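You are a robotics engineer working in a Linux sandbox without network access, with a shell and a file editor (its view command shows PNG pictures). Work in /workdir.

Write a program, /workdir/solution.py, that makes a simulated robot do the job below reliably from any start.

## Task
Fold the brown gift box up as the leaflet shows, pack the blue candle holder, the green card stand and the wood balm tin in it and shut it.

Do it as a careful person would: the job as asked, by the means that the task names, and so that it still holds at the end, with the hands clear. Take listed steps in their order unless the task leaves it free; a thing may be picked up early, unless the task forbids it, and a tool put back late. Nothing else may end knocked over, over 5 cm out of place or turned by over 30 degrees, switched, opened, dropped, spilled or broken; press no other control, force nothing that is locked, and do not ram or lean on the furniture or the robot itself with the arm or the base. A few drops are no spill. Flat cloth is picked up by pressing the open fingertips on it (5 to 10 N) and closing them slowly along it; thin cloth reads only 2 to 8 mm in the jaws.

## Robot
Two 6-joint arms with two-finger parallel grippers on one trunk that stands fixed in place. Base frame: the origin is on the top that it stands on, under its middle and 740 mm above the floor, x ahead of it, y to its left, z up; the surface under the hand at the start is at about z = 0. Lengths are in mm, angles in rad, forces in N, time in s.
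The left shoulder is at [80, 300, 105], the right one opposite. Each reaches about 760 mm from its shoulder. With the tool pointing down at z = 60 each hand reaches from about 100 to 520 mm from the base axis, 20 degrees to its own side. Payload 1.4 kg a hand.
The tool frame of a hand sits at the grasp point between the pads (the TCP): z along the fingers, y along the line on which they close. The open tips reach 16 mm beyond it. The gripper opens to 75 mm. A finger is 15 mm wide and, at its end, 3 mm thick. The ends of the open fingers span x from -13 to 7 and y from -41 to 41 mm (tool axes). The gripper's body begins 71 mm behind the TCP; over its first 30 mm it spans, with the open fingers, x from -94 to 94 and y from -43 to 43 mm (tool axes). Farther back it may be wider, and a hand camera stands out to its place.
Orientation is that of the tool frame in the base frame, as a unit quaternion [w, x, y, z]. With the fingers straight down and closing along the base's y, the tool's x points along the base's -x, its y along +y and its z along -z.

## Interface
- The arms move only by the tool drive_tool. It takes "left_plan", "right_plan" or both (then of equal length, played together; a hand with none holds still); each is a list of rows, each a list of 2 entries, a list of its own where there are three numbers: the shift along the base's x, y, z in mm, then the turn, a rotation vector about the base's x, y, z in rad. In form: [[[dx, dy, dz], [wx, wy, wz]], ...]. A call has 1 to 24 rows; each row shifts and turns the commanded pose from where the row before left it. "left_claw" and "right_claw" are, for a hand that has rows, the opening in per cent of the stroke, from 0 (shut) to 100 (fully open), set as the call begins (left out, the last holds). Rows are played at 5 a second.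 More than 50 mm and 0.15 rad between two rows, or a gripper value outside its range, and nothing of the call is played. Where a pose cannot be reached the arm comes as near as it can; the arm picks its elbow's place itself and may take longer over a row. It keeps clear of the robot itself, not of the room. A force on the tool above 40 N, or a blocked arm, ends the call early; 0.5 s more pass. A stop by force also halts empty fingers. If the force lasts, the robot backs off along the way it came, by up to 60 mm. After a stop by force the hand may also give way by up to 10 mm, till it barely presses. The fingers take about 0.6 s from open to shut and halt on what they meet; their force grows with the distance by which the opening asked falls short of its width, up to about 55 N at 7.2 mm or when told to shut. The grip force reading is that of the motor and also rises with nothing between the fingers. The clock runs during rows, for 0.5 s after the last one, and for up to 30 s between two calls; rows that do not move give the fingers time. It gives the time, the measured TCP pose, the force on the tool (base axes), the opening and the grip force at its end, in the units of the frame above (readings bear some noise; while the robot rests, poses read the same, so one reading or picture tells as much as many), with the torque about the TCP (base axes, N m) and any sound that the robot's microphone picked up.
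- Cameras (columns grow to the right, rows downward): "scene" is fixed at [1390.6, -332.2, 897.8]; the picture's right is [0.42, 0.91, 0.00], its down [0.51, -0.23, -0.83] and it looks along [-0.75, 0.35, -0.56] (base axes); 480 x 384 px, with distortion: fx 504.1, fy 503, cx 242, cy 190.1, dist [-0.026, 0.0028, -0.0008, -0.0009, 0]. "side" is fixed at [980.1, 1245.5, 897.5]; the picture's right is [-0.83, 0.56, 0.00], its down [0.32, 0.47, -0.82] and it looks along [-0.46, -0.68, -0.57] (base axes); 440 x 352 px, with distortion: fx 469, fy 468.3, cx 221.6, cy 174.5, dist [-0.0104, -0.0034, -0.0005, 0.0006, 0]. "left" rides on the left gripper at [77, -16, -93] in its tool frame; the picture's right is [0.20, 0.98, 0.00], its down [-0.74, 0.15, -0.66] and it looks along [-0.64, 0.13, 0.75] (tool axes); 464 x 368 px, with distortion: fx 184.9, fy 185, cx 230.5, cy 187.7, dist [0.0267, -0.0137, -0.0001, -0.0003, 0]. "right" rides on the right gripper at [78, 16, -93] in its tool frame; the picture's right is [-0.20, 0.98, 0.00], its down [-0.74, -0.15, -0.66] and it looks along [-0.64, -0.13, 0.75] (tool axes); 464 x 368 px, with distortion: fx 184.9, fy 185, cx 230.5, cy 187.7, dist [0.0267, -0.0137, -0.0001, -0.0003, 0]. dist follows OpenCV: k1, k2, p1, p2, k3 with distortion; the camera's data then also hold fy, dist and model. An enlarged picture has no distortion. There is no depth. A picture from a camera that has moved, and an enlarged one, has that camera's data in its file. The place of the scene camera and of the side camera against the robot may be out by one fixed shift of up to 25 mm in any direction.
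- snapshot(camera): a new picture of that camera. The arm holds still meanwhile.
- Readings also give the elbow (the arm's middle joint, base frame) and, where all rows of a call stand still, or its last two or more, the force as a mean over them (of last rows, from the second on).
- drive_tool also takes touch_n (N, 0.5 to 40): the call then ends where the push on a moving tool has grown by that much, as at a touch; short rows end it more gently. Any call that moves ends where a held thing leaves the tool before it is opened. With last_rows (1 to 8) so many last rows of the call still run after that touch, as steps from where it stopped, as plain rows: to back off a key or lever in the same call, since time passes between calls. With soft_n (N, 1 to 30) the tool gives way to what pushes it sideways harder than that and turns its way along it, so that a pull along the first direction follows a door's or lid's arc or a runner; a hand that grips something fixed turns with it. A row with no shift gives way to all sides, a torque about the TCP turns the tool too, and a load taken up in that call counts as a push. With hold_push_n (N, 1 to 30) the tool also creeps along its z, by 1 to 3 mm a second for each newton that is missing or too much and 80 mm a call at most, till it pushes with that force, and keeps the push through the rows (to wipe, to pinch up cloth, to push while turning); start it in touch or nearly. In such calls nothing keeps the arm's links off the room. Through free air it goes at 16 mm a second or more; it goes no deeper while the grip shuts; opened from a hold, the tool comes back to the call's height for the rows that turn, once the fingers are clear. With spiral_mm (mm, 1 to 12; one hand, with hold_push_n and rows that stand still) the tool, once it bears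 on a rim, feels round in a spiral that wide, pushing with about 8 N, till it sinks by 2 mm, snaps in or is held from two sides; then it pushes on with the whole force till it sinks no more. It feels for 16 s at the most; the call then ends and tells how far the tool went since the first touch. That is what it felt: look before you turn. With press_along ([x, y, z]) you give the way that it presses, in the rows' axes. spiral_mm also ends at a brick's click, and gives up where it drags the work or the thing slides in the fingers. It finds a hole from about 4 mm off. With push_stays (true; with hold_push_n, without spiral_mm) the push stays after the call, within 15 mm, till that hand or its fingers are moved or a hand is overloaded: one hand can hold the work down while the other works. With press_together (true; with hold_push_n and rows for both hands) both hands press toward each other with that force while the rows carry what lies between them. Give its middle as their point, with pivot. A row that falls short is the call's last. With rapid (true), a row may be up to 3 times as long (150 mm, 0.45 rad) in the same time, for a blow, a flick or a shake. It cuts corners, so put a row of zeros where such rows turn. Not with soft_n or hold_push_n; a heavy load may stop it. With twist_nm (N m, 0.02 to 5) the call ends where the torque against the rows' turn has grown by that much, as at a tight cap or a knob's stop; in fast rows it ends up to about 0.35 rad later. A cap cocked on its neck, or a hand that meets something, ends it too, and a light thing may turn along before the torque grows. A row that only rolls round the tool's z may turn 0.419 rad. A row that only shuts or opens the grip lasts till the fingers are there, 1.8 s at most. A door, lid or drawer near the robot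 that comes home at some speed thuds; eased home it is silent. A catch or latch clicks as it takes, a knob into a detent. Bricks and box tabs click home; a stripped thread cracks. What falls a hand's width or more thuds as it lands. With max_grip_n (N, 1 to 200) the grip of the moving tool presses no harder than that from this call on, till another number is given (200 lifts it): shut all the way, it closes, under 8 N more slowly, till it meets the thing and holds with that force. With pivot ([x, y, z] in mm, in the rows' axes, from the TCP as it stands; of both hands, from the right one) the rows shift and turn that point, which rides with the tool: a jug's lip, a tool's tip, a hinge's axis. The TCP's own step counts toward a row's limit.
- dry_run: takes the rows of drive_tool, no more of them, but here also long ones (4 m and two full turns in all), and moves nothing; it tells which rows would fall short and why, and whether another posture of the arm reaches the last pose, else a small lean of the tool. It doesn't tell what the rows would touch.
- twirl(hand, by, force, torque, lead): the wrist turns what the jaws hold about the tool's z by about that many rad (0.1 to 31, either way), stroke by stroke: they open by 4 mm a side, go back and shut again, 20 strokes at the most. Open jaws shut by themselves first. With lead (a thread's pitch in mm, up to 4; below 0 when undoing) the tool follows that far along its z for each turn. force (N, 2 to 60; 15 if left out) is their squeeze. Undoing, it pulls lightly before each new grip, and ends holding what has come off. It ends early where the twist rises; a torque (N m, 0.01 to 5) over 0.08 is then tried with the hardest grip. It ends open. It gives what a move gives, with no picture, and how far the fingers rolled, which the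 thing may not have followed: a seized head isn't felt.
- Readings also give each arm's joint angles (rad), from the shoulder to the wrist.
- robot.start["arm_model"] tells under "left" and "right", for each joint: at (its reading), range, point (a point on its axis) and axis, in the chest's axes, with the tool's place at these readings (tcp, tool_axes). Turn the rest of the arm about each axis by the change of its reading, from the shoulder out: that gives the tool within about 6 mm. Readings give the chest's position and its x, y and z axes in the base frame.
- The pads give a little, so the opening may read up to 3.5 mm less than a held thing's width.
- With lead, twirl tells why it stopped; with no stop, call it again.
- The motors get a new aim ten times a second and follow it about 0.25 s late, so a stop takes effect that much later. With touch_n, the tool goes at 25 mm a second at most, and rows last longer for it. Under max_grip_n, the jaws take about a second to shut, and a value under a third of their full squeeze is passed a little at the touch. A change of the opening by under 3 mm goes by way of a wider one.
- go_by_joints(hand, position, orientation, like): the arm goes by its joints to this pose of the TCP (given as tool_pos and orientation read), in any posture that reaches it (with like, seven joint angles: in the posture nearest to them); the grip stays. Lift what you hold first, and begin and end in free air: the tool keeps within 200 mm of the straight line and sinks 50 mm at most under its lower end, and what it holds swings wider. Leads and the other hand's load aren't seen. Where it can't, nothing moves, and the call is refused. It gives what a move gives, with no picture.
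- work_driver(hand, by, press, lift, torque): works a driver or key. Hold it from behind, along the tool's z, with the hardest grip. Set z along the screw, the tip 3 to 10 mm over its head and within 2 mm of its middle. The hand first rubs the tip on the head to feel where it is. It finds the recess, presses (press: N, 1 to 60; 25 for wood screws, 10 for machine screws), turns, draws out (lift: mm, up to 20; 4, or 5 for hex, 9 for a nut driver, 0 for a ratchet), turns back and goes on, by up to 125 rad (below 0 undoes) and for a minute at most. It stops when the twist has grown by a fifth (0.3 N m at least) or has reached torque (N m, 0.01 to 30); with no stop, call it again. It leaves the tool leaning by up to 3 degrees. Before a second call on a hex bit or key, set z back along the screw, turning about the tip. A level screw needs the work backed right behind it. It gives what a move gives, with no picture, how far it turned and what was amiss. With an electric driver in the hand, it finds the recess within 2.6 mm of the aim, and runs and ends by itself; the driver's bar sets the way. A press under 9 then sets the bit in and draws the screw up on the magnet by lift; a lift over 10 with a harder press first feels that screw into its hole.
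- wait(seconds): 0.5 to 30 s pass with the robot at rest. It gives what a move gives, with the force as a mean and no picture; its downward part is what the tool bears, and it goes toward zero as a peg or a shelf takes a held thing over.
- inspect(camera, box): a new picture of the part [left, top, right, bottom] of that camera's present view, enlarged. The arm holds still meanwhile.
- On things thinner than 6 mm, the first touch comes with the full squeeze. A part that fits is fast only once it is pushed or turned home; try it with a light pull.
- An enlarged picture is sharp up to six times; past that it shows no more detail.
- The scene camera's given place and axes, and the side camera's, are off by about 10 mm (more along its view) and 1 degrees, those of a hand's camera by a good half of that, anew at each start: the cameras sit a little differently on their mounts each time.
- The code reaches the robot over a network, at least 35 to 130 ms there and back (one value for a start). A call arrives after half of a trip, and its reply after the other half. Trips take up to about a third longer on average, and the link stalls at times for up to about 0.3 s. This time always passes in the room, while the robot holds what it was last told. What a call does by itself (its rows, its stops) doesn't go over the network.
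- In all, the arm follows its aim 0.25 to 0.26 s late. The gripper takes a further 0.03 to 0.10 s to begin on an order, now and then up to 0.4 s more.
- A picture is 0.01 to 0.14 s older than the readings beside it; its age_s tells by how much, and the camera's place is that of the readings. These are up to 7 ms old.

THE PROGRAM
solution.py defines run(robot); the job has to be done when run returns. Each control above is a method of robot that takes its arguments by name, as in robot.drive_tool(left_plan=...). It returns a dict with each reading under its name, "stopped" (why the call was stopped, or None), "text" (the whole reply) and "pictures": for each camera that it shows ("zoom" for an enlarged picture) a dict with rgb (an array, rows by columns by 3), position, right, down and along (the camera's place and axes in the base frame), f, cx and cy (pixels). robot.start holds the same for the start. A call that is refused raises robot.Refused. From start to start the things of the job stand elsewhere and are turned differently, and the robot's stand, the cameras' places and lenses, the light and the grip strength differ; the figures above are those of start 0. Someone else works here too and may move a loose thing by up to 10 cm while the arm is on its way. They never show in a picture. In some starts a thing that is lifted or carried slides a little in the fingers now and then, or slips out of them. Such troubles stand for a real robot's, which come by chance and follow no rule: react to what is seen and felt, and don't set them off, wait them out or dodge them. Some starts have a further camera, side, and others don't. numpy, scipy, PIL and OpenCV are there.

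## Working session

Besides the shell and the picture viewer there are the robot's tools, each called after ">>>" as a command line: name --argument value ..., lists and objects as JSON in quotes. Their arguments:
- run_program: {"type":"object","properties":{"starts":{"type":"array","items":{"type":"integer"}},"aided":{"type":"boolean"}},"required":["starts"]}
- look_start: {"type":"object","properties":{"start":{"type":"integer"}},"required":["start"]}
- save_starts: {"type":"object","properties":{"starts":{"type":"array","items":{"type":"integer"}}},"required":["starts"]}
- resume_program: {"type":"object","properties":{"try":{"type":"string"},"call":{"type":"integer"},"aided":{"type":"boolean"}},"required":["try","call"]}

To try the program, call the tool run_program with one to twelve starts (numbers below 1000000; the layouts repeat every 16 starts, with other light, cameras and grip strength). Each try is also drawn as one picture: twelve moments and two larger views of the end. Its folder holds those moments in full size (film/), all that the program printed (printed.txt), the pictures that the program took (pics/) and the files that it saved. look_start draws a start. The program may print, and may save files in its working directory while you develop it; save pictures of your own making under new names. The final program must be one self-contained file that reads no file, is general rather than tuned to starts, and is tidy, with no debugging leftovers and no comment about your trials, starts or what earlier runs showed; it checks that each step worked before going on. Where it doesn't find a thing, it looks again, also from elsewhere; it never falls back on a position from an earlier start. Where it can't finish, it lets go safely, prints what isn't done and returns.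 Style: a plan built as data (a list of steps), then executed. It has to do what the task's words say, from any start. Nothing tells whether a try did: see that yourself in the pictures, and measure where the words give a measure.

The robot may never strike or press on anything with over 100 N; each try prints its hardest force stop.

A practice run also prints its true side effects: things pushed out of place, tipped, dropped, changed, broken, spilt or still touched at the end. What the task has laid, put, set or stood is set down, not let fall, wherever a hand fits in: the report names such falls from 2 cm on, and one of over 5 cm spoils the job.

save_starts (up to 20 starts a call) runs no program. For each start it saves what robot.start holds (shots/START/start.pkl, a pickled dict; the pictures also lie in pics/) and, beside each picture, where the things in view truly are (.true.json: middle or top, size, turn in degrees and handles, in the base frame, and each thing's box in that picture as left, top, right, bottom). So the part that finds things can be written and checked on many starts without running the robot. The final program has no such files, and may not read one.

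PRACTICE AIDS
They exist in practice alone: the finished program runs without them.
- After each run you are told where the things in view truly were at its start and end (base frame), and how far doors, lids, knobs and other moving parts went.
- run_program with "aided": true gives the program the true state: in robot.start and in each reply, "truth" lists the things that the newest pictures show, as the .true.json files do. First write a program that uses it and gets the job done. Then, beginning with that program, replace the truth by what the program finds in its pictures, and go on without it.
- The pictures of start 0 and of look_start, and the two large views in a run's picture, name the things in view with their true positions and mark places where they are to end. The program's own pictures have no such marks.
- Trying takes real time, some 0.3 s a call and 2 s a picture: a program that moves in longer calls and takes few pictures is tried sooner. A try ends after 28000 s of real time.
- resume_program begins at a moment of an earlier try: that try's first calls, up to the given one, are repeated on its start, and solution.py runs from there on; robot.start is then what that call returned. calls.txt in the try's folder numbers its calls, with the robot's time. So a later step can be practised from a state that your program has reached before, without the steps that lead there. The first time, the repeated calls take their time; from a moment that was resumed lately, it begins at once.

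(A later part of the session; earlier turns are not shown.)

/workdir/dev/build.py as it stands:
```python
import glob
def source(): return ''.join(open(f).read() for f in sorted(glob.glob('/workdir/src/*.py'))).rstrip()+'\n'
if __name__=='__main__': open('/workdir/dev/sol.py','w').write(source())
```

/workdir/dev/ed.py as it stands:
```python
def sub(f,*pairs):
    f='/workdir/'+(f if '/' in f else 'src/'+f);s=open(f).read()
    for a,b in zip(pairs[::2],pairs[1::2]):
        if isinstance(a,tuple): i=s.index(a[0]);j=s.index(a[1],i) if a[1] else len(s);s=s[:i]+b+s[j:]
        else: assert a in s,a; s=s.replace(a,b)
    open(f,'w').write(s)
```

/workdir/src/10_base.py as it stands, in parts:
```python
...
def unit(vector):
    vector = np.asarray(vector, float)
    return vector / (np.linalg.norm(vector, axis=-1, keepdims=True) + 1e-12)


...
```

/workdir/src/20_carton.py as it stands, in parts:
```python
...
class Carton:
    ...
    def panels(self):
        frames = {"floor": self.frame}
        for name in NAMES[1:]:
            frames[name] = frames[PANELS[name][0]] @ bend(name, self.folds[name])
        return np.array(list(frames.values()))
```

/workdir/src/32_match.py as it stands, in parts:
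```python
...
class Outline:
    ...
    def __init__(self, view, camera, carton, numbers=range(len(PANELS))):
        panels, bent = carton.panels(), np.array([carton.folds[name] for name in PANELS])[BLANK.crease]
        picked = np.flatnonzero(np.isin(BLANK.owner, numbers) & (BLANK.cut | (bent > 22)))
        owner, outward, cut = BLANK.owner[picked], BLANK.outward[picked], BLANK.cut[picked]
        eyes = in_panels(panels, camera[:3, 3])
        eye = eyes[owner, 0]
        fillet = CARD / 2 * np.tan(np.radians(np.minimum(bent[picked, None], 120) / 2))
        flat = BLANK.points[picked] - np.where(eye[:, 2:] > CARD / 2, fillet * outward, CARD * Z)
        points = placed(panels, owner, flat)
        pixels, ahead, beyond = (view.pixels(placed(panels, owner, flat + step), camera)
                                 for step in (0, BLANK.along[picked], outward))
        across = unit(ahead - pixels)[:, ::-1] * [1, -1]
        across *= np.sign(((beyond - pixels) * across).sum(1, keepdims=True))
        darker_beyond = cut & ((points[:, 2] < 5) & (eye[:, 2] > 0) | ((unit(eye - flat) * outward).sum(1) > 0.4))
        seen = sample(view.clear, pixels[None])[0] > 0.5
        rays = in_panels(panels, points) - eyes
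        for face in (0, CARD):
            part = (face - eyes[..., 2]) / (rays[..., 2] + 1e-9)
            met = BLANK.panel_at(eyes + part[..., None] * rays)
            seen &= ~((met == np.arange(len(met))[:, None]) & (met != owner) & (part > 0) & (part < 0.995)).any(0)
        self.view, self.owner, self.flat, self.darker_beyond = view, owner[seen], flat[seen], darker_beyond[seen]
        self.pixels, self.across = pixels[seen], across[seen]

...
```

```bash
cd /workdir; cat src/40_move.py src/60_fold.py
```

```text
# ---------------------------------------------------------------- moving

PARKED = {LEFT: ((420, 480, 160), 20), RIGHT: ((330, -280, 170), 25)}


class Hands:
    """Moves the two arms to true poses."""

    def __init__(self, robot):
        self.robot = robot
        self.arms = {side: Arm(robot.start, side) for side in (LEFT, RIGHT)}
        self.goals = {side: arm.true_tool() for side, arm in self.arms.items()}
        self.clicks = 0

    def call(self, control, **arguments):
        try:
            reply = getattr(self.robot, control)(**arguments)
        except self.robot.Refused as refusal:
            raise Trouble(f"the robot refused a move: {refusal}") from refusal
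        for arm in self.arms.values():
            arm.take(reply)
        self.clicks += "".join(re.findall("heard:.*", reply["text"])).count("click")
        return reply

    def wait(self, seconds=0.5):
        self.call("wait", seconds=seconds)

    def drive(self, paths, claws, options):
        plans = {side + "_claw": min(100.0, 100 * opening / OPEN)
                 for side, opening in claws.items() if opening is not None}
        for side, path in paths.items():
            tools = [self.arms[side].forward(joints) for joints in [self.arms[side].aim] + path]
            plans[side + "_plan"] = [difference(a, b).reshape(2, 3).tolist() for a, b in zip(tools, tools[1:])]
        reply = self.call("drive_tool", **plans, **options)
        for side, path in paths.items():
            self.arms[side].aim = path[-1]
        return reply

    def play(self, paths, claws=None, carrying=False, **options):
        """Plays lists of motor angles, a row each. Card that leaves a hand that is not carrying it is no trouble."""
        count = max(map(len, paths.values()))
        paths = {side: path + path[-1:] * (count - len(path)) for side, path in paths.items()}
        for first in range(0, count, 24):
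            reply = self.drive({side: path[first:first + 24] for side, path in paths.items()}, claws or {}, options)
            stop = reply["stopped"] or "".join(re.findall(".*out of reach", reply["text"]))
            if not stop:
                continue
            played = first + max([int(row) - 1 for row in re.findall(r"row (\d+)", stop)] + [0])
            rests = {side: paths.get(side, [])[played:] or [arm.aim] for side, arm in self.arms.items()}
            for side in self.arms if reply["stopped"] else paths:
                self.arms[side].aim = self.arms[side].joints
            if carrying or "held thing" not in stop:
                self.goals = {side: arm.true_tool() for side, arm in self.arms.items()}
                raise Trouble(stop)
            self.play({side: self.rows(side, self.arms[side].aim, rest[0], 40) + rest[1:]
                       for side, rest in rests.items()}, claws, **options)
            return

    def rows(self, side, start, end, pace):
        """Motor angles from one posture to another, in rows of at most so many mm."""
        arm, count = self.arms[side], 1
        while True:
            path = [start + (end - start) * i / count for i in range(count + 1)]
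            tools = [arm.forward(joints) for joints in path]
            steps = np.array([difference(a, b) for a, b in zip(tools, tools[1:])]).reshape(-1, 2, 3)
            excess = (np.linalg.norm(steps, axis=2) / [pace, 0.145]).max()
            if excess <= 1:
                return path[1:]
            count = int(count * excess) + 1

    def route(self, side, targets, force=(0, 0, 0), pace=35):
        """Rows along straight lines through poses, each alone or paired with the force to exert there."""
        arm, path, last = self.arms[side], [self.arms[side].aim], self.goals[side]
        for target in targets:
            target, push = target if isinstance(target, tuple) else (target, force)
            step = difference(last, target)
            count = int(max(np.linalg.norm(step[:3]) / (0.9 * pace), np.linalg.norm(step[3:]) / 0.13)) + 1
            for i in range(1, count + 1):
                path += self.rows(side, path[-1], arm.order(advance(last, step * i / count), path[-1], push), pace)
            last = target
        self.goals[side] = last
        return path[1:]

    def move(self, side, *targets, claw=None, force=(0, 0, 0), pace=35, **options):
        self.play({side: self.route(side, targets, force, pace)}, {side: claw}, **options)

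    def swing(self, side, target, claw=None):
        """Goes to a pose by the joints."""
        arm = self.arms[side]
        path = self.rows(side, arm.aim, arm.order(target, arm.home), 45)
        self.goals[side] = target
        self.play({side: path}, {side: claw}, max_grip_n=200)

    def claw(self, side, opening, force=200):
        self.play({side: [self.arms[side].aim] * (2 if opening else 5)}, {side: opening}, max_grip_n=force)

    def grasp(self, side, what, least, most, force=200):
        """Shuts the jaws and checks by their opening that they hold the thing."""
        self.claw(side, 0, force)
        if not least <= self.arms[side].opening <= most:
            raise Trouble(f"the {side} hand missed the {what}")

    def settle(self, side):
        """Nudges the joints of a free hand over the last bit, on which their friction has stopped them."""
        arm = self.arms[side]
        self.play({side: [arm.aim + np.clip(arm.aim - arm.joints, -0.025, 0.025)] * 3 + [arm.aim]})

    def park(self, side):
        parked = self.arms[side].held(*PARKED[side])
        if np.abs(self.goals[side] - parked).max() > 1:
            self.rise(side, 110)
            self.swing(side, parked, OPEN)
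            self.align(side)

    def rise(self, side, height):
        if self.goals[side][2, 3] < height - 1:
            self.move(side, shift(z=height - self.goals[side][2, 3]) @ self.goals[side])

    def let_go(self, side):
        """Frees a hand from whatever it touches, as far as it can."""
        arm = self.arms[side]
        with suppress(Trouble):
            self.move(side, shift(z=6) @ arm.true_tool())
            self.move(side, shift(z=6) @ self.goals[side], claw=(arm.opening + 22) * (arm.opening > 1), max_grip_n=200)
            self.move(side, self.goals[side] @ shift(z=-50), pace=15)
        with suppress(Trouble):
            self.rise(side, 110)

    def align(self, side):
        """Rows are relative and their sum drifts near the joints' ends; this sets the aim anew, in free air."""
        arm = self.arms[side]
        tool = arm.forward(arm.aim)
        self.call("go_by_joints", hand=side, position=tool[:3, 3].tolist(), like=np.insert(arm.aim, 2, 0).tolist(),
                  orientation=np.roll(Rotation.from_matrix(tool[:3, :3]).as_quat(), 1).tolist())


# ---------------------------------------------------------------- folding

# Places (x, y, heading) where the hands reach each part of the work, and ways there that clear the tray and the leaflet.
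FRONT_PLACE = (368, 325, -103)
TO_FRONT_PLACE = [(428, 255, 0), (550, 250, -15), (560, 270, -30), (545, 305, -45), (510, 320, -60),
                  (420, 320, -90), FRONT_PLACE]
LID_PLACE = (240, 228, -145)
TO_LID_PLACE = [(330, 240, -120), LID_PLACE]
PACKING_PLACE = (320, 218, -172)


def tips(crease, angle, out, off=0, roll=90, pitch=0):
    """The tool in line with a panel folded by an angle, its tips so far out from the crease."""
    return (crease @ turn(Y, 90 - angle) @ shift(off, 0, out) @ turn(X, pitch) @ turn(Z, roll)
            @ shift(z=TIP) @ DOWN)


def pointing(position, along, edge, corner=0):
    """The tool with its tips at a point, its fingers along one direction and their straight edge toward another."""
    across = unit(cross(along, edge))
    return pose(position, np.array([cross(across, unit(along)), across, unit(along)]).T) @ shift(-corner, 0, -TIP)


def on_hem(front, top, inner, out):
    """The u and z of a point on the outer face of the inner wall."""
    hem = Carton((0, 0, 0)).folded({"front": front, "top": top, "inner": inner})
    return carry(hem.crease("inner"), (out, 0, -CARD / 2))[::2]


class Folder(Watcher):
    """Folds the blank up. Card springs back, so each crease is bent well past where it is to stay."""

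    pinned = None

    def easiest(self, choices, poses):
        """The first choice whose poses the left arm reaches with ease, or else the best one."""
        return max(choices, key=lambda choice: min(13, *map(self.hands.arms[LEFT].room, poses(*choice))))

    def crease(self, name, alongs, lean=55):
        """Pinches a flap between its crease and its edge, and leans it over."""
        hands, rest, inside = self.hands, max(0, self.carton.folds[name]), 5
        span = depth(name) * cos(rest) + inside
        # A flap that stands up well is clamped between the pads; a low one is only held by its edge.
        width, down = (14, (0, 0, -13)) if rest > 35 else (span - 2, (0, 0, -16))
        crease = self.carton.crease(name, 0) @ shift(-inside, 0, CARD / 2)
        along, roll = self.easiest([(a, r) for a in alongs for r in (90, -90)], lambda a, r: [
            tips(crease @ shift(y=a), angle, 0, span / 2, r) for angle in (87, 90 + lean)])

        def at(angle, opening, out=0):
            return tips(crease @ shift(y=along), 90 + angle, out, opening / 2, roll)

        hands.swing(LEFT, at(-2.5, span + 7, 66), span + 7)
        hands.move(LEFT, at(-2.5, span + 7, 5), pace=20)
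        hands.settle(LEFT)
        hands.move(LEFT, at(-2.5, span + 7), force=down, pace=4)
        hands.move(LEFT, *[at(-2.5, w) for w in np.linspace(span, width, 4)], force=down, claw=0, max_grip_n=30)
        hands.move(LEFT, *[at(angle, width) for angle in stages(0, 25, 4)], force=down)
        back = 25
        if rest > 20 or hands.arms[LEFT].opening > depth(name) - 14:
            hands.move(LEFT, *[at(angle, width) for angle in stages(25, lean, 5)], force=down)
            self.carton.folds[name] = 70 if rest > 35 else rest + 21
            back = max(0, 0.57 * (rest + lean - 12) - rest)
            hands.move(LEFT, *[at(angle, width) for angle in stages(lean, back, 7)], force=down)
        hands.move(LEFT, at(back, width, 2))
        hands.move(LEFT, at(back, span, 4), claw=span + 14, max_grip_n=200)
        hands.move(LEFT, at(back, span, 25), at(0, span, 66))

    def hold_wall(self, walls, places=()):
        """Takes whichever of some standing walls can best be held on the way through some places."""
        def at(name, along, roll, place=self.carton.place, out=24, off=0):
            return tips(Carton(place).crease(name) @ shift(y=along), 90, out, off, roll)

        hands = self.hands
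        hold = self.easiest([(name, along, roll) for name, along in walls for roll in (90, -90)],
                            lambda *hold: [at(*hold, place) for place in (self.carton.place, *places)])
        overhang = depth(hold[0]) * cos(self.carton.folds[hold[0]])
        hands.swing(LEFT, at(*hold, out=70, off=0.7 * overhang), 34 + overhang / 2)
        hands.move(LEFT, at(*hold, off=0.7 * overhang), pace=15)
        hands.move(LEFT, at(*hold, out=25), claw=0, pace=5)
        hands.grasp(LEFT, "wall", 0.8, 13)
        hands.move(LEFT, at(*hold, out=26.5))

    def release_wall(self):
        self.hands.move(LEFT, self.hands.goals[LEFT] @ shift(z=1.5))
        self.hands.claw(LEFT, 34)
        self.hands.move(LEFT, self.hands.goals[LEFT] @ shift(z=-45))

    def slide(self, places):
        """Slides the carton, which the left hand holds, along the table."""
        hands = self.hands
        hold, path = inverse(self.carton.frame) @ hands.goals[LEFT], []
        for start, end in zip([self.carton.place, *np.array(places)], np.array(places)):
            parts = stages(0, 1, 1 / (1e-6 + np.abs((end - start) / [14, 14, 4]).max()))
            path += [on_table(*start + part * (end - start)) @ hold for part in parts]
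        try:
            hands.move(LEFT, *path, carrying=True)
        finally:
            frame = hands.goals[LEFT] @ inverse(hold)
            self.carton.place = np.array([*frame[:2, 3], bearing(frame[:, 0])])

    def away_from(self, place):
        """How far the carton is from a place; a degree counts as 2.5 mm."""
        x, y, heading = self.carton.place - place
        return np.linalg.norm([x, y, 2.5 * wrapped(heading)])

    def right_side(self, name):
        self.hold_wall([(name, 0)])
        self.release_wall()

    def bring(self, way):
        """Takes the carton by a wall and slides it along what is left of a way."""
        way = way[np.argmin([self.away_from(place) for place in way]):]
        self.carton.place[2] = way[0][2] + wrapped(self.carton.place[2] - way[0][2])
        self.unpin()
        self.hold_wall([(name, along) for name in ("side+", "side-") if self.carton.folds[name] > 45
                        for along in (0, 35, -35)], way)
        self.slide(way)
        self.release_wall()

    def from_front(self, u, v, z, tilt, opening=0, roll=-90):
        """The right tool as it comes from the front, its lower fingertip at a place on the carton."""
        return (self.carton.frame @ shift(u, v, z) @ turn(Y, tilt) @ shift(-opening / 2 - 3, 0, TIP)
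                @ turn(Z, roll) @ DOWN)

    def from_above(self, u, v, z, lean=0, opening=0):
        """The left tool with its jaws along the carton, its hinder fingertip at a place on it."""
        return tips(self.carton.frame @ shift(u, v, z), 90 + lean, 0, opening / 2)

    def pin(self, v, force=10):
        """Holds the carton down at its front with the right hand."""
        hands = self.hands
        u, z, tilt = (62, 52, 78) if self.carton.folds["front"] > 75 else (168, 3, 52)
        if self.pinned != v:
            hands.rise(RIGHT, 80)
            hands.swing(RIGHT, self.from_front(max(u, 140), v, 80, tilt), 0)
            hands.move(RIGHT, self.from_front(u, v, z + 10, tilt), pace=20)
        hands.move(RIGHT, self.from_front(u, v, z, tilt) if self.pinned != v else hands.goals[RIGHT],
                   force=(0, 0, -force), pace=5)
        self.pinned = v

    def unpin(self):
        self.pinned = None
        self.hands.park(RIGHT)

    def let_go(self):
        self.hands.let_go(LEFT)
        self.hands.let_go(RIGHT)
        with suppress(Trouble):
            self.hands.park(LEFT)
        with suppress(Trouble):
            self.unpin()

    def press_side(self, name):
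        """Presses a side far over with the fingertips, so that it springs back to upright."""
        hands, crease = self.hands, self.carton.crease(name, 0) @ shift(y=-25 * PANELS[name][2][1])

        def on(angle, roll):
            return tips(crease @ turn(Y, -angle) @ shift(42, 0, -CARD / 2) @ turn(Y, angle), 90, 0, 3, roll)

        def pressing(angles, force):
            return [(on(angle, roll), -crease[:3, :3] @ [np.interp(angle, (60, 110, 160), (0, 3, force / 3)), 0,
                                                         np.interp(angle, (90, 130, 160), (0, 4, force))])
                    for angle in angles]

        roll, = self.easiest([(90,), (-90,)], lambda r: [on(60, r), on(160, r)])
        start, force = min(55, self.carton.folds[name] - 20), 15
        self.pin(-40)
        hands.swing(LEFT, shift(z=45) @ on(start, roll), 0)
        hands.move(LEFT, on(start, roll))
        hands.move(LEFT, *pressing([*stages(start, 130, 8), *stages(130, 160, 5)], force))
        for _ in range(4):
            force += np.clip(0.6 * (34 - np.linalg.norm(hands.arms[LEFT].force)), -3, 2)
            hands.move(LEFT, *pressing([145, 130, 125, *stages(125, 160, 7)], force))
        hands.move(LEFT, *pressing(stages(150, 75, 7), 8), shift(z=30) @ on(70, roll))
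        self.carton.folds[name] = 85

    def turn_ear(self, name, goal=166):
        """Takes an ear by its upper edge and turns it in about its crease."""
        hands, carton, side = self.hands, self.carton, PANELS[name][0]
        end, sign = PANELS[name][2][0], PANELS[side][2][1]

        def at(angle, flip, upright=91, up=0, off=0):
            ear = carton.folded({side: upright}).panel(name, angle)
            return ear @ pose([end * (118 + 6 * flip), sign * (116 + TIP + up), CARD / 2 - off],
                              squared_up([flip * end * X, flip * end * sign * Z, -sign * Y]))

        start, flip = self.easiest([(max(a, carton.folds[name]), f) for a in (-10, 0, 10, 20) for f in (-1, 1)],
                                   lambda a, f: [at(angle, f) for angle in (a, 90, goal)])
        gap, upright = depth(name) * sin(start - carton.folds[name]), (carton.folds[side] + 90) / 2
        self.pin(50 if name == "front ear-" else -40)
        hands.swing(LEFT, at(start, flip, upright, 38, 0.7 * gap), 28 + gap)
        hands.move(LEFT, at(start, flip, upright, 0, 0.7 * gap), pace=15)
        hands.move(LEFT, at(start, flip), claw=0, pace=6)
        hands.grasp(LEFT, "ear", 0.8, 6)
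        hands.move(LEFT, *[at(angle, flip) for angle in stages(start, goal, 7.3)])
        hands.move(LEFT, *[at(angle, flip) for angle in stages(goal, 95, 7.3)])
        hands.claw(LEFT, 28)
        hands.move(LEFT, at(90, flip, up=45))
        carton.folds[name] = 85

    def sweep_ear(self, name):
        """Sweeps a back ear round against its side with the fingertips."""
        hands, carton = self.hands, self.carton
        end, sign = PANELS[name][2][0], PANELS[PANELS[name][0]][2][1]
        hinge = carton.at(*PANELS[name][1], 25)

        def onward(angle):
            return carton.way(-end * sin(angle), -sign * cos(angle), 0)

        def at(angle):
            lean = np.interp(angle, (0, 90, 180), (0, 0, 14 * (sign > 0)))
            edge = sign * onward(np.clip(angle - 90, *sorted((0, 90 * sign))))
            return pointing(hinge + 38 * onward(angle - 90) - 4.5 * onward(angle),
                            sin(lean) * onward(angle) - cos(lean) * Z, edge, 2)

        start = carton.folds[name] - 30
        hands.swing(LEFT, shift(z=50) @ at(start), 0)
        self.pin(-45)
        hands.move(LEFT, at(start), pace=20)
        hands.move(LEFT, *[(at(a), onward(a) * (1.5 if a < 170 else 3)) for a in stages(start, 176, 7)])
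        hands.move(LEFT, *[at(a) for a in stages(176, 72, 7)], shift(z=50) @ at(72))
        carton.folds[name] = 90

    def reach_under_front(self):
        """Lifts the carton a little, so that the right fingers can slip under the inner wall."""
        hands = self.hands
        self.pinned = None
        hands.rise(RIGHT, 70)
        hands.swing(RIGHT, self.from_front(230, -45, 75, 45), 0)
        self.hold_wall([("side+", -30)])
        hold, frame = hands.goals[LEFT], self.carton.frame
        hands.move(LEFT, frame @ turn(Y, -2.6, np.array([-280, 0, 0])) @ inverse(frame) @ hold, carrying=True)
        hands.move(RIGHT, *[self.from_front(u, -45, z, 45) for u, z in ((230, 45), (200, 7), (170, 5))], pace=12)
        hands.move(LEFT, shift(z=1.5) @ hold)
        self.release_wall()

    def roll_front(self):
        """Raises the front wall and rolls the inner wall over the front ears."""
        hands = self.hands

        def pushing(front, top, inner, tilt, way, force):
            u, z = on_hem(front, top, inner, 28)
            return (self.from_front(u + 3 * cos(tilt), -45, z - 3 * sin(tilt), tilt),
                    self.carton.way(-sin(way), 0, cos(way)) * force)

        def on_ears(z, roll):
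            ends = [carry(self.carton.crease(ear), (46, 0, 0)) for ear in ("back ear+", "back ear-")]
            middle = np.mean(ends, 0)
            return tips(on_table(*middle[:2], bearing(ends[0] - ends[1]) - 90), 90, z, 0, roll) @ shift(2)

        self.reach_under_front()
        self.look("front")
        hands.swing(LEFT, self.from_above(-30, 0, 70, 20), 0)
        hands.move(LEFT, self.from_above(-30, 0, 9, 20))
        hands.move(LEFT, self.from_above(-30, 0, 4, 20), force=self.carton.way(2, 0, -22), pace=4)
        hands.move(RIGHT, *[pushing(angle, 7, 7, 50, angle + 14, 1.5) for angle in stages(0, 88, 10)], pace=12)
        hands.move(RIGHT, pushing(91, 22, 12, 55, 140, 4), pushing(91, 42, 10, 55, 165, 4), pace=8)

        # Pressing on the back ears holds the sides upright, so that the front ears lie low.
        roll, = self.easiest([(0,), (180,)], lambda r: [on_ears(40, r)])
        hands.move(LEFT, self.from_above(-30, 0, 9, 20), self.from_above(-30, 0, 75, 20))
        hands.swing(LEFT, on_ears(75, roll), OPEN)
        hands.move(LEFT, on_ears(50, roll))
        hands.move(LEFT, on_ears(41, roll), force=(0, 0, -13), pace=4)
        hands.move(RIGHT, pushing(89, 18, 8, 55, 130, 2), pace=8)
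        hands.move(RIGHT, pushing(90, 42, 10, 55, 165, 4), pushing(90, 60, 10, 55, 175, 5), pace=8)
        hands.move(RIGHT, pushing(89, 78, 10, 55, 180, 5), pushing(89, 85, 20, 55, 180, 6), pace=6)
        hands.move(LEFT, on_ears(75, roll))

        # The left jaws take the roll over and close on it.
        hands.swing(LEFT, self.from_above(0, 27, 85, 10, 48), 48)
        hands.move(LEFT, self.from_above(47, 27, 60, 3, 48))
        hands.move(LEFT, self.from_above(47, 27, 41, 3, 48), force=(0, 0, -6), pace=6)
        hands.move(LEFT, self.from_above(50, 27, 35, 0, 36), force=(0, 0, -6), pace=6, claw=36)
        hands.move(RIGHT, hands.goals[RIGHT] @ shift(z=-150))
        for inner in (50, 60):
            u, z = on_hem(89, 88, inner, 31)
            hands.move(LEFT, self.from_above(u, 27, z, 0, 85 - u), claw=85 - u, force=(0, 0, -4), pace=6)
        self.carton.folds.update(front=90, top=70, inner=106)
        self.drive_tabs()

    def lock_front(self):
        self.unpin()
        self.hands.swing(LEFT, self.from_above(44, 27, 70, 0, 46), 46)
        self.hands.move(LEFT, self.from_above(44, 27, 25, 0, 46), pace=10)
        self.drive_tabs()

    def drive_tabs(self):
        """The left jaws squeeze the double wall flat while the right hand presses its tabs into the slots."""
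        hands = self.hands
        hands.move(LEFT, self.from_above(54, 27, 8, 0, 31), claw=31, force=(0, 0, -2), pace=5)
        hands.move(LEFT, self.from_above(77, 27, 7, 0, 10), claw=0, pace=4)
        hands.grasp(LEFT, "double wall", 6, 16)
        self.pin(-45, 19)
        hands.claw(LEFT, 0, 9)
        hands.claw(LEFT, 40)
        hands.move(LEFT, self.from_above(62, 27, 76, 0, 40), self.from_above(0, 27, 90, 10, 40))
        self.pin(-45)
        self.carton.folds.update(top=93, inner=86)

    def on_wing(self, back, pitch=5, out=16):
        lid = self.carton.folded({"back": back, "lid": back / 20})
        return tips(lid.crease("wing-", 0) @ shift(y=10), 72, out, 0, -90, pitch)

    def hold_wing(self, pitch=5):
        back = self.carton.folds["back"]
        self.hands.swing(LEFT, self.on_wing(back, pitch, 66), 34)
        self.hands.move(LEFT, self.on_wing(back, pitch), pace=15)
        self.hands.grasp(LEFT, "wing", 0.8, 6)

    def raise_back(self):
        """Slides the box by a wing of the lid to where it is packed, and stands the back wall up by that wing."""
        hands = self.hands
        self.unpin()
        self.carton.place[2] = PACKING_PLACE[2] + wrapped(self.carton.place[2] - PACKING_PLACE[2])
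        self.hold_wing()
        self.slide([PACKING_PLACE])
        pin = pointing(self.carton.at(35, 5, 3), self.carton.way(-0.05, -0.55, -1), self.carton.way(1, 0, 0))
        hands.swing(RIGHT, shift(z=90) @ pin, 0)
        hands.move(RIGHT, shift(z=8) @ pin, pace=20)
        hands.move(RIGHT, pin, force=(0, 0, -13), pace=4)
        hands.move(LEFT, *[self.on_wing(a) for a in stages(self.carton.folds["back"], 73, 5)], carrying=True)
        hands.move(LEFT, *[self.on_wing(a) for a in stages(73, 32, 6)], carrying=True)
        self.carton.folds["back"] = 28
        hands.move(RIGHT, shift(z=8) @ pin, shift(z=90) @ pin)
        self.unpin()
        hands.claw(LEFT, 28)
        hands.move(LEFT, self.on_wing(32, out=66))
```

```bash
cd /workdir; cat src/70_pack.py src/90_plan.py dev/harness.py dev/data.py dev/evalfit.py dev/showfit.py
```

```text
# ---------------------------------------------------------------- packing and shutting

# width: between the jaws; period: the turn after which it looks the same; spot: its place on the box's floor.
Thing = namedtuple("Thing", "name width period spot")
HOLDER = Thing("blue candle holder", 54, 60, (30, 33))
STAND = Thing("green card stand", 42, 180, (0, -38))
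TIN = Thing("wood balm tin", 49, 1, (-35, 33))


class Job(Folder):
    """Packs the folded box and shuts it."""

    def __init__(self, robot):
        super().__init__(robot)
        self.packed = set()

    def over(self, x, y, heading, z, lean):
        """The left tool with its jaws across a heading, leant away from the shoulder along it."""
        return on_table(x, y, heading) @ shift(z=z) @ turn(Y, -lean) @ shift(-4, 0, 6) @ DOWN

    def pack(self, thing):
        """Sets a thing down on its spot in the box."""
        hands = self.hands
        x, y, heading = self.find(thing)
        outward = np.array([x, y, 0]) - hands.arms[LEFT].points[0]
        source = (x, y, bearing(outward) + wrapped(heading - bearing(outward), thing.period))
        goal = (*self.carton.at(*thing.spot, 0)[:2], self.carton.place[2] + 180)
        lean, = self.easiest([(20,), (30,), (38,)], lambda a: [self.over(*source, z, a) for z in (19, 80)])
        hands.swing(LEFT, self.over(*source, 90, lean), OPEN)
        hands.move(LEFT, self.over(*source, 19, lean), pace=20)
        hands.grasp(LEFT, thing.name, thing.width - 5, thing.width + 3, 40)
        hands.move(LEFT, self.over(*source, 80, lean), self.over(*goal, 80, lean), carrying=True)
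        hands.move(LEFT, self.over(*goal, 18, lean), pace=15)
        hands.claw(LEFT, thing.width + 10)
        hands.move(LEFT, self.over(*goal, 90, lean))
        self.packed.add(thing)

    def hold_lid(self):
        """Raises the lid by one wing, and clamps it with the right jaws, which press the other wing flat."""
        hands = self.hands

        def fork(v, inside):
            lid = self.carton.crease("lid")
            return pointing(carry(lid, (86, -v, inside)), lid[:3, :3] @ (-sin(12), cos(12), 0), -lid[:3, 0])

        self.hold_wing(25)
        hands.move(LEFT, *[self.on_wing(a, 25) for a in stages(self.carton.folds["back"], 84, 5)],
                   force=(0, 0, -1.5), carrying=True)
        self.carton.folds.update(back=84, lid=4)
        hands.swing(RIGHT, fork(175, 11), 40)
        self.glance("back", "lid")
        hands.move(RIGHT, fork(100, 11))
        hands.move(RIGHT, fork(62, 11), pace=8)
        hands.move(RIGHT, fork(48, 5), claw=24, pace=4)
        hands.move(RIGHT, fork(46, 3), claw=0, pace=4)
        hands.grasp(RIGHT, "lid", 3, 9)
        self.carton.folds["wing+"] = 175
        hands.claw(LEFT, 28)
        hands.move(LEFT, hands.goals[LEFT] @ shift(z=-40))
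        hands.move(LEFT, pose(self.carton.way(0, -28, 10)) @ hands.goals[LEFT], claw=0)

    def glance(self, *names):
        self.carton = self.fit([self.picture(LEFT), self.picture(RIGHT)], names)

    def shut(self):
        """The right hand brings the lid down, while the left one tucks the free wing and the flap in."""
        hands = self.hands

        def at(lid, back=90):
            return self.carton.folded({"back": back, "lid": lid})

        def holding(lid, back=90):
            return shift(z=-1) @ at(lid, back).crease("lid") @ hold

        def on_wing(lid, fold=102, off=0):
            return pointing(carry(at(lid).crease("wing-", fold), (30, -10, -CARD / 2 - off)),
                            self.carton.way(-0.3, 0.4, -1), self.carton.way(0, 1, 0), 5)

        def on_flap(lid, fold=104, off=0):
            return pointing(carry(at(lid).crease("flap", fold), (22, 28, -CARD / 2 - off)),
                            self.carton.way(-0.55, 0, -1), self.carton.way(0, -1, 0)) @ shift(y=3)

        def on_lid(lid, off=0):
            return pointing(carry(at(lid).crease("lid"), (135, 25, -CARD / 2 - off)),
                            self.carton.way(-0.2, 0, -1), self.carton.way(0, -1, 0))

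        def tuck(on, lids, push):
            hands.play({LEFT: hands.route(LEFT, map(on, lids), self.carton.way(*push), 8),
                        RIGHT: hands.route(RIGHT, map(holding, lids), -self.carton.way(*push), 8)})

        def measure_hold():
            self.glance("back", "lid")
            return inverse(self.carton.crease("lid")) @ hands.arms[RIGHT].true_tool()

        self.hold_lid()
        hands.swing(LEFT, shift(z=10) @ on_wing(28, 55, 22))
        hold = measure_hold()
        start = np.array([self.carton.folds["lid"], self.carton.folds["back"]])
        hands.move(RIGHT, *[holding(*start + part * ((28, 90) - start)) for part in stages(0, 1, 0.12)], carrying=True)
        self.carton = at(28)
        hold = measure_hold()
        hands.move(LEFT, on_wing(28, 55, 8))
        tuck(on_wing, [28], (0, 2, 0))
        tuck(on_wing, stages(28, 52, 2.5), (0, 2, 0))
        hands.move(LEFT, on_wing(52, 70, 15), shift(z=90) @ on_wing(52, 70, 15))
        hands.move(RIGHT, *map(holding, stages(52, 66, 4)), carrying=True)
        self.carton = at(66).folded({"wing-": 88})
        hold = measure_hold()
        hands.swing(LEFT, shift(z=50) @ on_flap(66, 50, 15))
        hands.move(LEFT, on_flap(66, 50, 8), on_flap(66, 75))
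        tuck(on_flap, [66], (-2, 0, 0))
        tuck(on_flap, stages(66, 79, 2), (-2, 0, 0))
        hands.move(LEFT, on_flap(79, 90, 12), shift(z=40) @ on_flap(79, 90, 12), on_lid(79, 15))
        hands.move(LEFT, on_lid(79), force=(0, 0, -1), pace=6)

        # The right jaws leave low, so that the flattened wing unfolds inside the wall.
        opened = shift(z=10) @ hands.goals[RIGHT]
        hands.move(RIGHT, opened, opened, claw=32, pace=4, force=(0, 0, -1.5))
        for sunk, out in ((4, 15), (8, 30)):
            hands.move(RIGHT, shift(z=-sunk) @ opened @ shift(z=-out), pace=8, force=(0, 0, -1.5))
        hands.move(RIGHT, opened @ shift(z=-60), pace=10)
        hands.move(LEFT, on_lid(90), force=(0, 0, -8), pace=5)
        hands.move(LEFT, on_lid(90, 30), pace=5)
        hands.move(LEFT, on_lid(90, 80))
        self.carton = at(90).folded({"wing+": 90, "flap": 90})
        hands.park(RIGHT)


# ---------------------------------------------------------------- the plan

# A step is tried until its check holds. After each try the carton is looked at, the watched panels above all.
# After a failed try the plan goes back by so many steps; a step that is not vital may stay short of its check.
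Step = namedtuple("Step", "what action check watched place tries back vital", defaults=((), None, 3, 0, True))


def do(method, *arguments):
    return lambda job: method(job, *arguments)


def folded(name, least):
    return lambda job: job.carton.folds[name] >= least


def lies_at(place):
    return lambda job: job.away_from(place) < 24


def creasing(what, name, place, *alongs):
    return Step(f"crease {what}", do(Job.crease, name, alongs), folded(name, 50), [name], place, tries=8)


def bending(what, method, name, least):
    return Step(what, do(method, name), folded(name, least), [name], FRONT_PLACE, tries=2, vital=False)


def packing(thing):
    return Step(f"pack the {thing.name}", do(Job.pack, thing), lambda job: thing in job.packed, tries=5)


def is_rolled(job):
    return job.carton.folds["front"] > 80 and job.carton.folds["top"] + job.carton.folds["inner"] > 160


def is_locked(job):
    return job.hands.clicks >= 2


def is_shut(job):
    return all(job.carton.folds[name] > 82 for name in ("back", "lid", "flap", "wing+", "wing-"))


PLAN = [
    Step("find the blank", Job.survey, lambda job: job.carton is not None, ["side-"]),
    creasing("the first side", "side-", None, 0, -25, -45),
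    Step("turn the front to the right hand", do(Job.bring, TO_FRONT_PLACE), lies_at(FRONT_PLACE)),
    creasing("the second side", "side+", FRONT_PLACE, 0),
    bending("stand the first side up", Job.press_side, "side-", 82),
    bending("stand the second side up", Job.press_side, "side+", 82),
    bending("turn the second back ear in", Job.turn_ear, "back ear+", 70),
    bending("turn the second front ear in", Job.turn_ear, "front ear+", 70),
    bending("turn the first back ear in", Job.turn_ear, "back ear-", 70),
    bending("turn the first front ear in", Job.turn_ear, "front ear-", 70),
    bending("right the first side", Job.right_side, "side-", 80),
    Step("roll the front wall over the ears", Job.roll_front, is_rolled, ["front", "inner"], FRONT_PLACE, back=5),
    Step("press the tabs into the slots", Job.lock_front, is_locked, ["inner"], FRONT_PLACE, back=1),
    bending("square the second back ear", Job.sweep_ear, "back ear+", 84),
    bending("square the first back ear", Job.sweep_ear, "back ear-", 84),
    Step("turn the lid to the left hand", do(Job.bring, TO_LID_PLACE), lies_at(LID_PLACE), ["wing+"]),
    creasing("the first wing", "wing+", LID_PLACE, -14),
    creasing("the second wing", "wing-", LID_PLACE, 14),
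    creasing("the flap", "flap", LID_PLACE, 0),
    Step("raise the back wall", Job.raise_back, folded("back", 8), ["back"]),
    packing(HOLDER),
    packing(STAND),
    packing(TIN),
    Step("shut the lid, wings and flap inside", Job.shut, is_shut, ["lid"], tries=1),
]


def attempt(job, step):
    try:
        if step.place and not lies_at(step.place)(job):
            job.bring([step.place])
            job.look(*step.watched)
        step.action(job)
    except Trouble as trouble:
        print(f"{step.what}: {trouble}")
        job.let_go()
    job.look(*step.watched)


def execute(job, plan, index=0):
    """Works through a plan; returns the steps that are left undone."""
    tries = [0] * len(plan)
    while index < len(plan):
        step = plan[index]
        if step.check(job) or tries[index] == step.tries and not step.vital:
            index += 1
        elif tries[index] == step.tries:
            break
        else:
            tries[index] += 1
            attempt(job, step)
            if not step.check(job):
                index -= step.back
    return plan[index:]


def run(robot):
    undone = execute(Job(robot), PLAN)
    print("Not done: " + "; ".join(step.what for step in undone) if undone else "The box is packed and shut.")
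"""development harness: run = make(...).  out.txt: a line an attempt; trace.txt: a line a call; data.pkl: pictures + truth; state.pkl: for resume"""
import os; os.environ['OMP_NUM_THREADS']=os.environ['OPENBLAS_NUM_THREADS']='1'
import sys,pickle,traceback,time,shutil,copy
import sol
from sol import *
from spy import SH
cv2.setNumThreads(1)
I=lambda v:' '.join('%.0f'%x for x in v)
def short(k): return k.replace('front ear','fe').replace('back ear','be').replace('side','s').replace('wing','w')
def where(n=2): return ' '.join([f'{f.name}:{f.lineno}' for f in traceback.extract_stack() if f.filename.endswith('sol.py') and f.name not in('execute','attempt','<lambda>','play','drive','call','move','swing','claw','wait')][:n])
def stream(path):
    with open(path,'rb') as f:
        while True:
            try: yield pickle.load(f)
            except EOFError: return
class Spy:
    def __init__(s,robot):
        s.r=robot;s.start=robot.start;s.Refused=robot.Refused;s.f=open('out.txt','w');s.tr=open('trace.txt','w');s.job=None;s.t=0;s.n=0
        s.folds={};s.place=None;s.tilt=0;s.things={};s.shown={};s.note(robot.start);s.G=np.eye(4)
    def p(s,*a): print(*a,file=s.f,flush=True);print('#',*a,file=s.tr,flush=True)
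    def note(s,r):
        s.fresh=set()
        for t in r.get('truth') or []:
            s.things[t['name']]=t;k=SH.get(t['name'][15:])
            if 'moves' in t and k: s.folds[k]=t['now'];s.fresh.add(k)
            if t['name']=='brown gift box': s.place=np.array([*t['centre'][:2],wrapped(t['yaw']-90)]);s.tilt=t['tilt']
    def state(s,shown,tol=1.5):
        if s.place is None: return ''
        ch={k:v for k,v in sorted(s.folds.items()) if abs(v-shown.get(k,0))>tol};shown.update(ch)
        return f"| {I(s.place)}{' t%d'%s.tilt if s.tilt else ''} "+' '.join(f'{short(k)}={v:.0f}' for k,v in ch.items())
    def truth(s):
        if s.place is None: return None
        F=s.G@on_table(*s.place);return Carton([*F[:2,3],bearing(F[:,0])]).folded(s.folds)
    def __getattr__(s,n):
        def f(**k):
            r=getattr(s.r,n)(**k);s.n+=1;s.note(r);s.t=r.get('t',s.t)
            if r.get('pictures'): s.pic=list(r['pictures'].values())[0]
            return r
        return f
def pack(p): return {**p,'rgb':cv2.imencode('.png',np.asarray(p['rgb']))[1]}
def unpack(p): return {**p,'rgb':cv2.imdecode(p['rgb'],1)}
def make(vision='truth',last=99,src=None,at=None,first=None,film=(),patch=None,each=None,limit=2100):
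    def run(robot):
        g=Spy(robot);t0=time.time();shutil.copy(sol.__file__,'sol_used.py');data=open('data.pkl','wb');states=open('state.pkl','wb');shots=open('film.pkl','wb');shown={};cams={}
        def dump(f,x): pickle.dump(x,f);f.flush()
        def zoom(tag):
            for cam in('scene','side'):
                try:
                    if cam not in cams: cams[cam]=View(robot.snapshot(camera=cam)['pictures'][cam]);g.n+=1
                except robot.Refused: continue
                v=cams[cam];p=g.truth().at(-20,0,50);(x,y),(H,W)=v.pixels(p),v.rgb.shape[:2];a=min(210*v.focal[0]/np.linalg.norm(p-v.frame[:3,3]),W/2-1);b=a*H/W;x=np.clip(x,a,W-a);y=np.clip(y,b,H-b)
                g.inspect(camera=cam,box=[int(round(q)) for q in(x-a,y-b,x+a,y+b)]);dump(shots,(tag,cam,pack(g.pic)))
        def call(H,control,**k):
            r=Hands.call(H,control,**k)
            if time.time()-t0>limit or g.tilt>40 or g.things.get('red t-shirt',{'centre':[-99]})['centre'][0]>40: raise RuntimeError('guard')
            if control!='wait':
                o=f'{g.n} {g.t:.0f} {where()}';M=(j.carton.frame if j.carton else np.eye(4))[:3,:3].T
                for h,A in H.arms.items():
                    if h+'_plan' in k or 'hand' in k: o+=f" {h[0].upper()} {I(M@(carry(A.true_tool(),16*Z)-carry(H.goals[h],16*Z)))} F {I(M@A.force)} o{A.opening:.0f}"
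                bad=[l[:110] for l in r['text'].split('\n') if 'out of reach' in l or l.startswith('stopped') or 'heard' in l]
                print(o,g.state(g.shown),*bad,file=g.tr,flush=True)
                if bad and 'click' not in bad[0]: g.p('  !!',g.n,where(),*[b.replace('out of reach, approached as far as the arm can','') for b in bad])
                if any(f in where(3) for f in film) and 'look' not in where(3): zoom(f'{g.n} {where(1)}')
            return r
        class H2(Hands): pass
        H2.call=call
        def diff(c):
            t=g.truth()
            if t is None: return ''
            e=c.place-t.place;e[2]=wrapped(e[2]);bad={short(k):round(c.folds[k]-t.folds[k]) for k in t.folds if abs(c.folds[k]-t.folds[k])>7}
            return f' ERR {I(e)} {bad}' if np.abs(e/[3.5,3.5,1.6]).max()>1 or bad else ''
        class J(Job):
            def picture(s,side,*a):
                v=Job.picture(s,side,*a);v.raw=(side,pack(g.pic),v.joints,{h:(A.joints,A.opening) for h,A in s.hands.arms.items()});return v
            def log(s,kind,views,*a): dump(data,dict(kind=kind,where=where(),n=g.n,step=s.step,args=a,views=[v.raw for v in views],prior=copy.deepcopy(s.carton),truth=g.truth(),G=g.G,things={k:t for k,t in g.things.items() if 'gift' not in k},arms=s.hands.arms))
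            def learn(s,views):
                s.log('learn',views);t=g.truth()
                if vision=='truth':
                    M=[Match([v],t,camera=(12,.04)) for v in views];c=calibrate(list(s.hands.arms.values()),[(v,m) for v,m in zip(views,M) if m.share>.55],t);g.p('shares',I([100*m.share for m in M]))
                else: c=Job.learn(s,views)
                if t is not None:
                    g.p('gauge',(c.place-t.place).round(1))
                    if np.abs(c.place-t.place).max()<15: g.G=on_table(*c.place[:2],(c.place[2]+t.place[2])/2)@inverse(t.frame)
                return c
            def fit(s,views,names,*a):
                s.log('fit',views,names,*a)
                if vision=='truth': return g.truth()
                return Job.fit(s,views,names,*a)
            if vision=='truth' or not hasattr(Job,'find'):
              def find(s,thing):
                for tg,d,ps in(((340,-10,20),290,LOOKOUTS[0]),(None,190,[(20,0,0)])):
                    V=[]
                    for p in ps:
                        s.hands.swing(LEFT,s.lookout(np.array(tg or (*g.things[thing.name]['centre'][:2],20)),d,(24,*p[1:])),75);V.append(s.picture(LEFT))
                    s.log('find',V,thing)
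                t=g.things[thing.name];return (*carry(g.G,t['centre'])[:2],t.get('yaw',0))
        if src:
            st=[e for e in stream(f'/workdir/runs/{src}/state.pkl') if e['n']==at][0];j=J.__new__(J);vars(j).update(st['job']);j.hands=H2.__new__(H2);vars(j.hands).update(st['hands'],robot=g)
            g.G,g.n,g.folds,g.things=st['G'],at,{**st['folds'],**g.folds},{**st['things'],**g.things};start=st['index'] if first is None else first;shown.update(g.folds)
        else: j=J(g);j.hands.__class__=H2;start=0
        if patch: patch(j,g)
        real=sol.attempt
        def attempt(job,step):
            job.step=i=[id(x) for x in PLAN].index(id(step));c=time.process_time()
            if each: each(job,step,g)
            try: return real(job,step)
            finally:
                k=job.carton
                g.p(f'{i} {step.what[:22]} n{g.n} t{g.t:.0f} c{time.process_time()-c:.0f}',g.state(shown)+diff(k) if g.place is not None and k else k and f"{I(k.place)} "+' '.join(f'{short(n)}={k.folds[n]:.0f}' for n in step.watched))
                dump(states,dict(n=g.n,index=i,G=g.G,folds=g.folds,things=g.things,job={a:b for a,b in vars(job).items() if a!='hands'},hands={a:b for a,b in vars(job.hands).items() if a!='robot'}))
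        sol.attempt=attempt;sol.print=lambda *a:g.p('  >',*[str(x)[:120] for x in a])
        try:
            left=execute(j,PLAN[:last],start);g.p('LEFT UNDONE '+left[0].what if left else 'DONE')
        except Exception:
            e=traceback.format_exc().split('\n');g.p(*[l[-45:] for l in e if 'File' in l][2:],e[-2])
        g.p('real',round(time.time()-t0),'cpu',round(time.process_time()))
    return run
import sys,glob; sys.path.insert(0,'/workdir/dev')
from harness import *
np.set_printoptions(suppress=True,linewidth=170,precision=1)
def records(pat,kind='fit'):
    for d in sorted(glob.glob(f'/workdir/runs/{pat}')):
        for r in stream(d+'/data.pkl'):
            if r['kind']==kind: r['run']=d[14:].replace('start','');yield r
def views(r):
    out=[]
    for side,pic,q,arms in r['views']:
        for h,(j,o) in arms.items(): r['arms'][h].joints=j;r['arms'][h].opening=o
        v=HandView(unpack(pic),r['arms'][side]);out.append(v)
    return out
def overlay(v,c,cam=None,s=1.5,col=(0,255,0),im=None):
    cam=v.camera if cam is None else cam
    if im is None: im=cv2.resize(v.rgb.astype(np.uint8),None,fx=s,fy=s,interpolation=cv2.INTER_CUBIC)
    if c:
      for i,(n,p) in enumerate(PANELS.items()):
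        o=np.c_[p[3],[1.5]*len(p[3])];P=carry(c.panel(n),np.concatenate([np.linspace(a,b,2+int(np.linalg.norm(a-b)/12)) for a,b in zip(o,np.roll(o,-1,0))]))
        for x,y in((v.pixels(P,cam)+.5)*s-.5)[~c.hides(cam[:3,3],P,np.full(len(P),i))]: 
            if 0<=x<im.shape[1]-1 and 0<=y<im.shape[0]-1: im[round(y),round(x)]=col
    return im
def save(ims,cols=3,f='m0'):
    ims=ims+[0*ims[0]]*(-len(ims)%cols);cv2.imwrite(f'/workdir/pics/{f}.png',np.vstack([np.hstack(ims[i:i+cols]) for i in range(0,len(ims),cols)])[...,::-1])
def label(im,t): im=np.ascontiguousarray(im);cv2.putText(im,t,(3,14),0,.5,(255,255,0),1);return im
from data import *
RIGID=['front','top','inner','side+','side-','front ear+','front ear-']
def one(r):
    V=views(r);p=r['prior'];t=r['truth'];names=r['args'][0];locked=t.folds['front']>85 and t.folds['top']>80 and 80<t.folds['inner']<100
    if locked: p=p.folded(dict.fromkeys(RIGID,89.5))
    if hasattr(Watcher,'fit'):
        w=Watcher.__new__(Watcher);w.carton=p;w.hands=type('H',(),{'clicks':2*locked});return V,w.fit(V,names)
    loose=[n for n in NAMES[1:] if (abs(p.folds[n])>3 or n in names or 'ear' in n and p.folds[PANELS[n][0]]>75) and not(locked and n in RIGID)]
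    return V,measure(V,p,loose,names)
if __name__=='__main__':
    E=[];t0=time.time()
    for pat in sys.argv[1].split(','):
      for r in records(pat):
        if 'shut' in r['where'] or r['run'].endswith('_3') and r['n']>600: continue
        V,m=one(r);t=r['truth'];e=m.carton.place-t.place;e[2]=wrapped(e[2]);pe=r['prior'].place-t.place;pe[2]=wrapped(pe[2])
        d={k:m.carton.folds[k]-t.folds[k] for k in t.folds};bad=' '.join(f"{short(k)}:{r['prior'].folds[k]:.0f}>{m.carton.folds[k]:.0f}/{t.folds[k]:.0f}" for k in d if abs(d[k])>(6 if k not in('top','inner') else 200))
        E.append([*e,m.share,max([d[k] for k in r['args'][0] if k!='inner']+[0],key=abs)])
        if bad or np.abs(e/[3.5,3.5,1.5]).max()>1 or m.share<.6: print(r['run'],r['n'],r['step'],e,'pr',I(pe),f'{m.share:.2f} {m.count}',bad,flush=True)
    E=np.array(E);E[:,3]*=100;print(len(E),(time.time()-t0)/len(E));print(np.percentile(E,[2,10,50,90,98],axis=0).T)
from evalfit import *
def show(v,c,cam,centre,half=(110,75),s=4):
    x,y=v.pixels(centre,cam);x0=int(np.clip(x-half[0],0,v.rgb.shape[1]-2*half[0]));y0=int(np.clip(y-half[1],0,v.rgb.shape[0]-2*half[1]))
    im=cv2.resize(v.rgb[y0:y0+2*half[1],x0:x0+2*half[0]].astype(np.uint8),None,fx=s,fy=s,interpolation=cv2.INTER_CUBIC)
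    for k,col in c:
        o=Outline(v,cam,k)
        for p in o.pixels: cv2.circle(im,tuple(np.round((p-[x0,y0]+.5)*s-.5).astype(int).tolist()),1,col,-1)
    return im
if __name__=='__main__':
  ims=[]
  for a in sys.argv[1:]:
    run,n,*name=a.split(':');r=[r for r in records(run.replace('_','_start')) if r['n']==int(n)][0];V,m=one(r);t=r['truth']
    ims+=[show(v,[(Carton(m.carton.place,t.folds),(0,255,0)),(m.carton,(255,0,255))][::-1],cam,carry(t.crease(name[0]),(20,0,0)) if name else t.at(-40,0,30),*(((100,55),4) if name else ((200,110),2))) for v,cam in zip(V,m.cameras)]
  save(ims,2)
```

```bash
cd /workdir; cat dev/ed.py; python3 - <<'E'
import sys; sys.path.insert(0,'dev')
from ed import sub
sub('src/32_match.py',"darker_beyond = cut & ((points[:, 2] < 5) & (eye[:, 2] > 0) | ((unit(eye - flat) * outward).sum(1) > 0.4))","darker_beyond = cut & (points[:, 2] < 5) & (eye[:, 2] > 0) & (panels[owner, 2, 2] > 0.98)")
E
python3 dev/build.py; cd dev; time python3 evalfit.py '065*[89]'
```

```text
def sub(f,*pairs):
    f='/workdir/'+(f if '/' in f else 'src/'+f);s=open(f).read()
    for a,b in zip(pairs[::2],pairs[1::2]):
        if isinstance(a,tuple): i=s.index(a[0]);j=s.index(a[1],i) if a[1] else len(s);s=s[:i]+b+s[j:]
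        else: assert a in s,a; s=s.replace(a,b)
    open(f,'w').write(s)
065_8 582 20 [-1.9 -0.4  0.8] pr 0 5 -0 0.72 721 flap:66>59/66
065_8 605 21 [-0.7 -0.4  0.8] pr 0 0 0 0.74 672 flap:66>60/66
065_8 710 24 [-1.7 -1.8  0. ] pr 2 7 3 0.63 374 flap:90>70/90 be+:90>115/91 w+:90>95/103 be-:92>80/92 w-:87>107/88
065_9 211 6 [-2.  -0.3  0.9] pr 2 2 4 0.86 610 be-:-6>11/-6
065_9 229 6 [-1.9 -0.7  0.8] pr -1 -1 0 0.87 637 be-:-6>9/-6
065_9 259 8 [-2.2 -0.2  1. ] pr -2 2 1 0.85 656 be-:-6>13/-6
065_9 274 9 [-0.9  1.6  0.4] pr -1 1 0 0.82 652 fe+:84>98/84
065_9 356 12 [-0.6  2.4  1.5] pr 25 0 4 0.59 495 front:90>112/53 fe+:84>97/85 fe-:84>97/85
065_9 372 7 [-0.8 -1.7  0.8] pr 1 -2 2 0.70 503 fe-:85>97/85
065_9 390 7 [-2.7 -0.2  0.6] pr -4 10 -4 0.78 583 fe-:85>92/85
065_9 405 9 [-0.7  0.3  0.8] pr 1 3 2 0.77 618 fe+:85>99/85 fe-:85>98/85
065_9 425 12 [-1.3 -0.1  0.7] pr 1 0 1 0.77 652 fe+:85>97/85 fe-:85>97/85
065_9 462 12 [-1.1  0.6  0.7] pr 2 -3 0 0.75 636 fe-:85>93/84
065_9 481 12 [-1.9 -0.5  0.8] pr 1 -3 1 0.74 667 fe+:84>97/84 fe-:84>93/84
065_9 519 12 [-2.9 -1.1  1. ] pr 0 -7 0 0.73 650 fe-:84>99/84
54 0.6283746163050333
[[-2.7 -2.1 -1.4 -0.4 -0.2]
 [-2.3 -1.9 -0.5  0.8  1.6]
 [-0.4  0.   0.5  1.   1.2]
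 [63.7 72.2 80.3 86.9 90.4]
 [-3.7 -2.8 -0.3  2.1  4.1]]
real	0m34.698s
user	0m33.456s
sys	0m1.104s
```

```bash
cd /workdir/dev; python3 showfit.py '065_9:405:front ear+' '065_9:211:back ear-'
```

```text
(no output)
```

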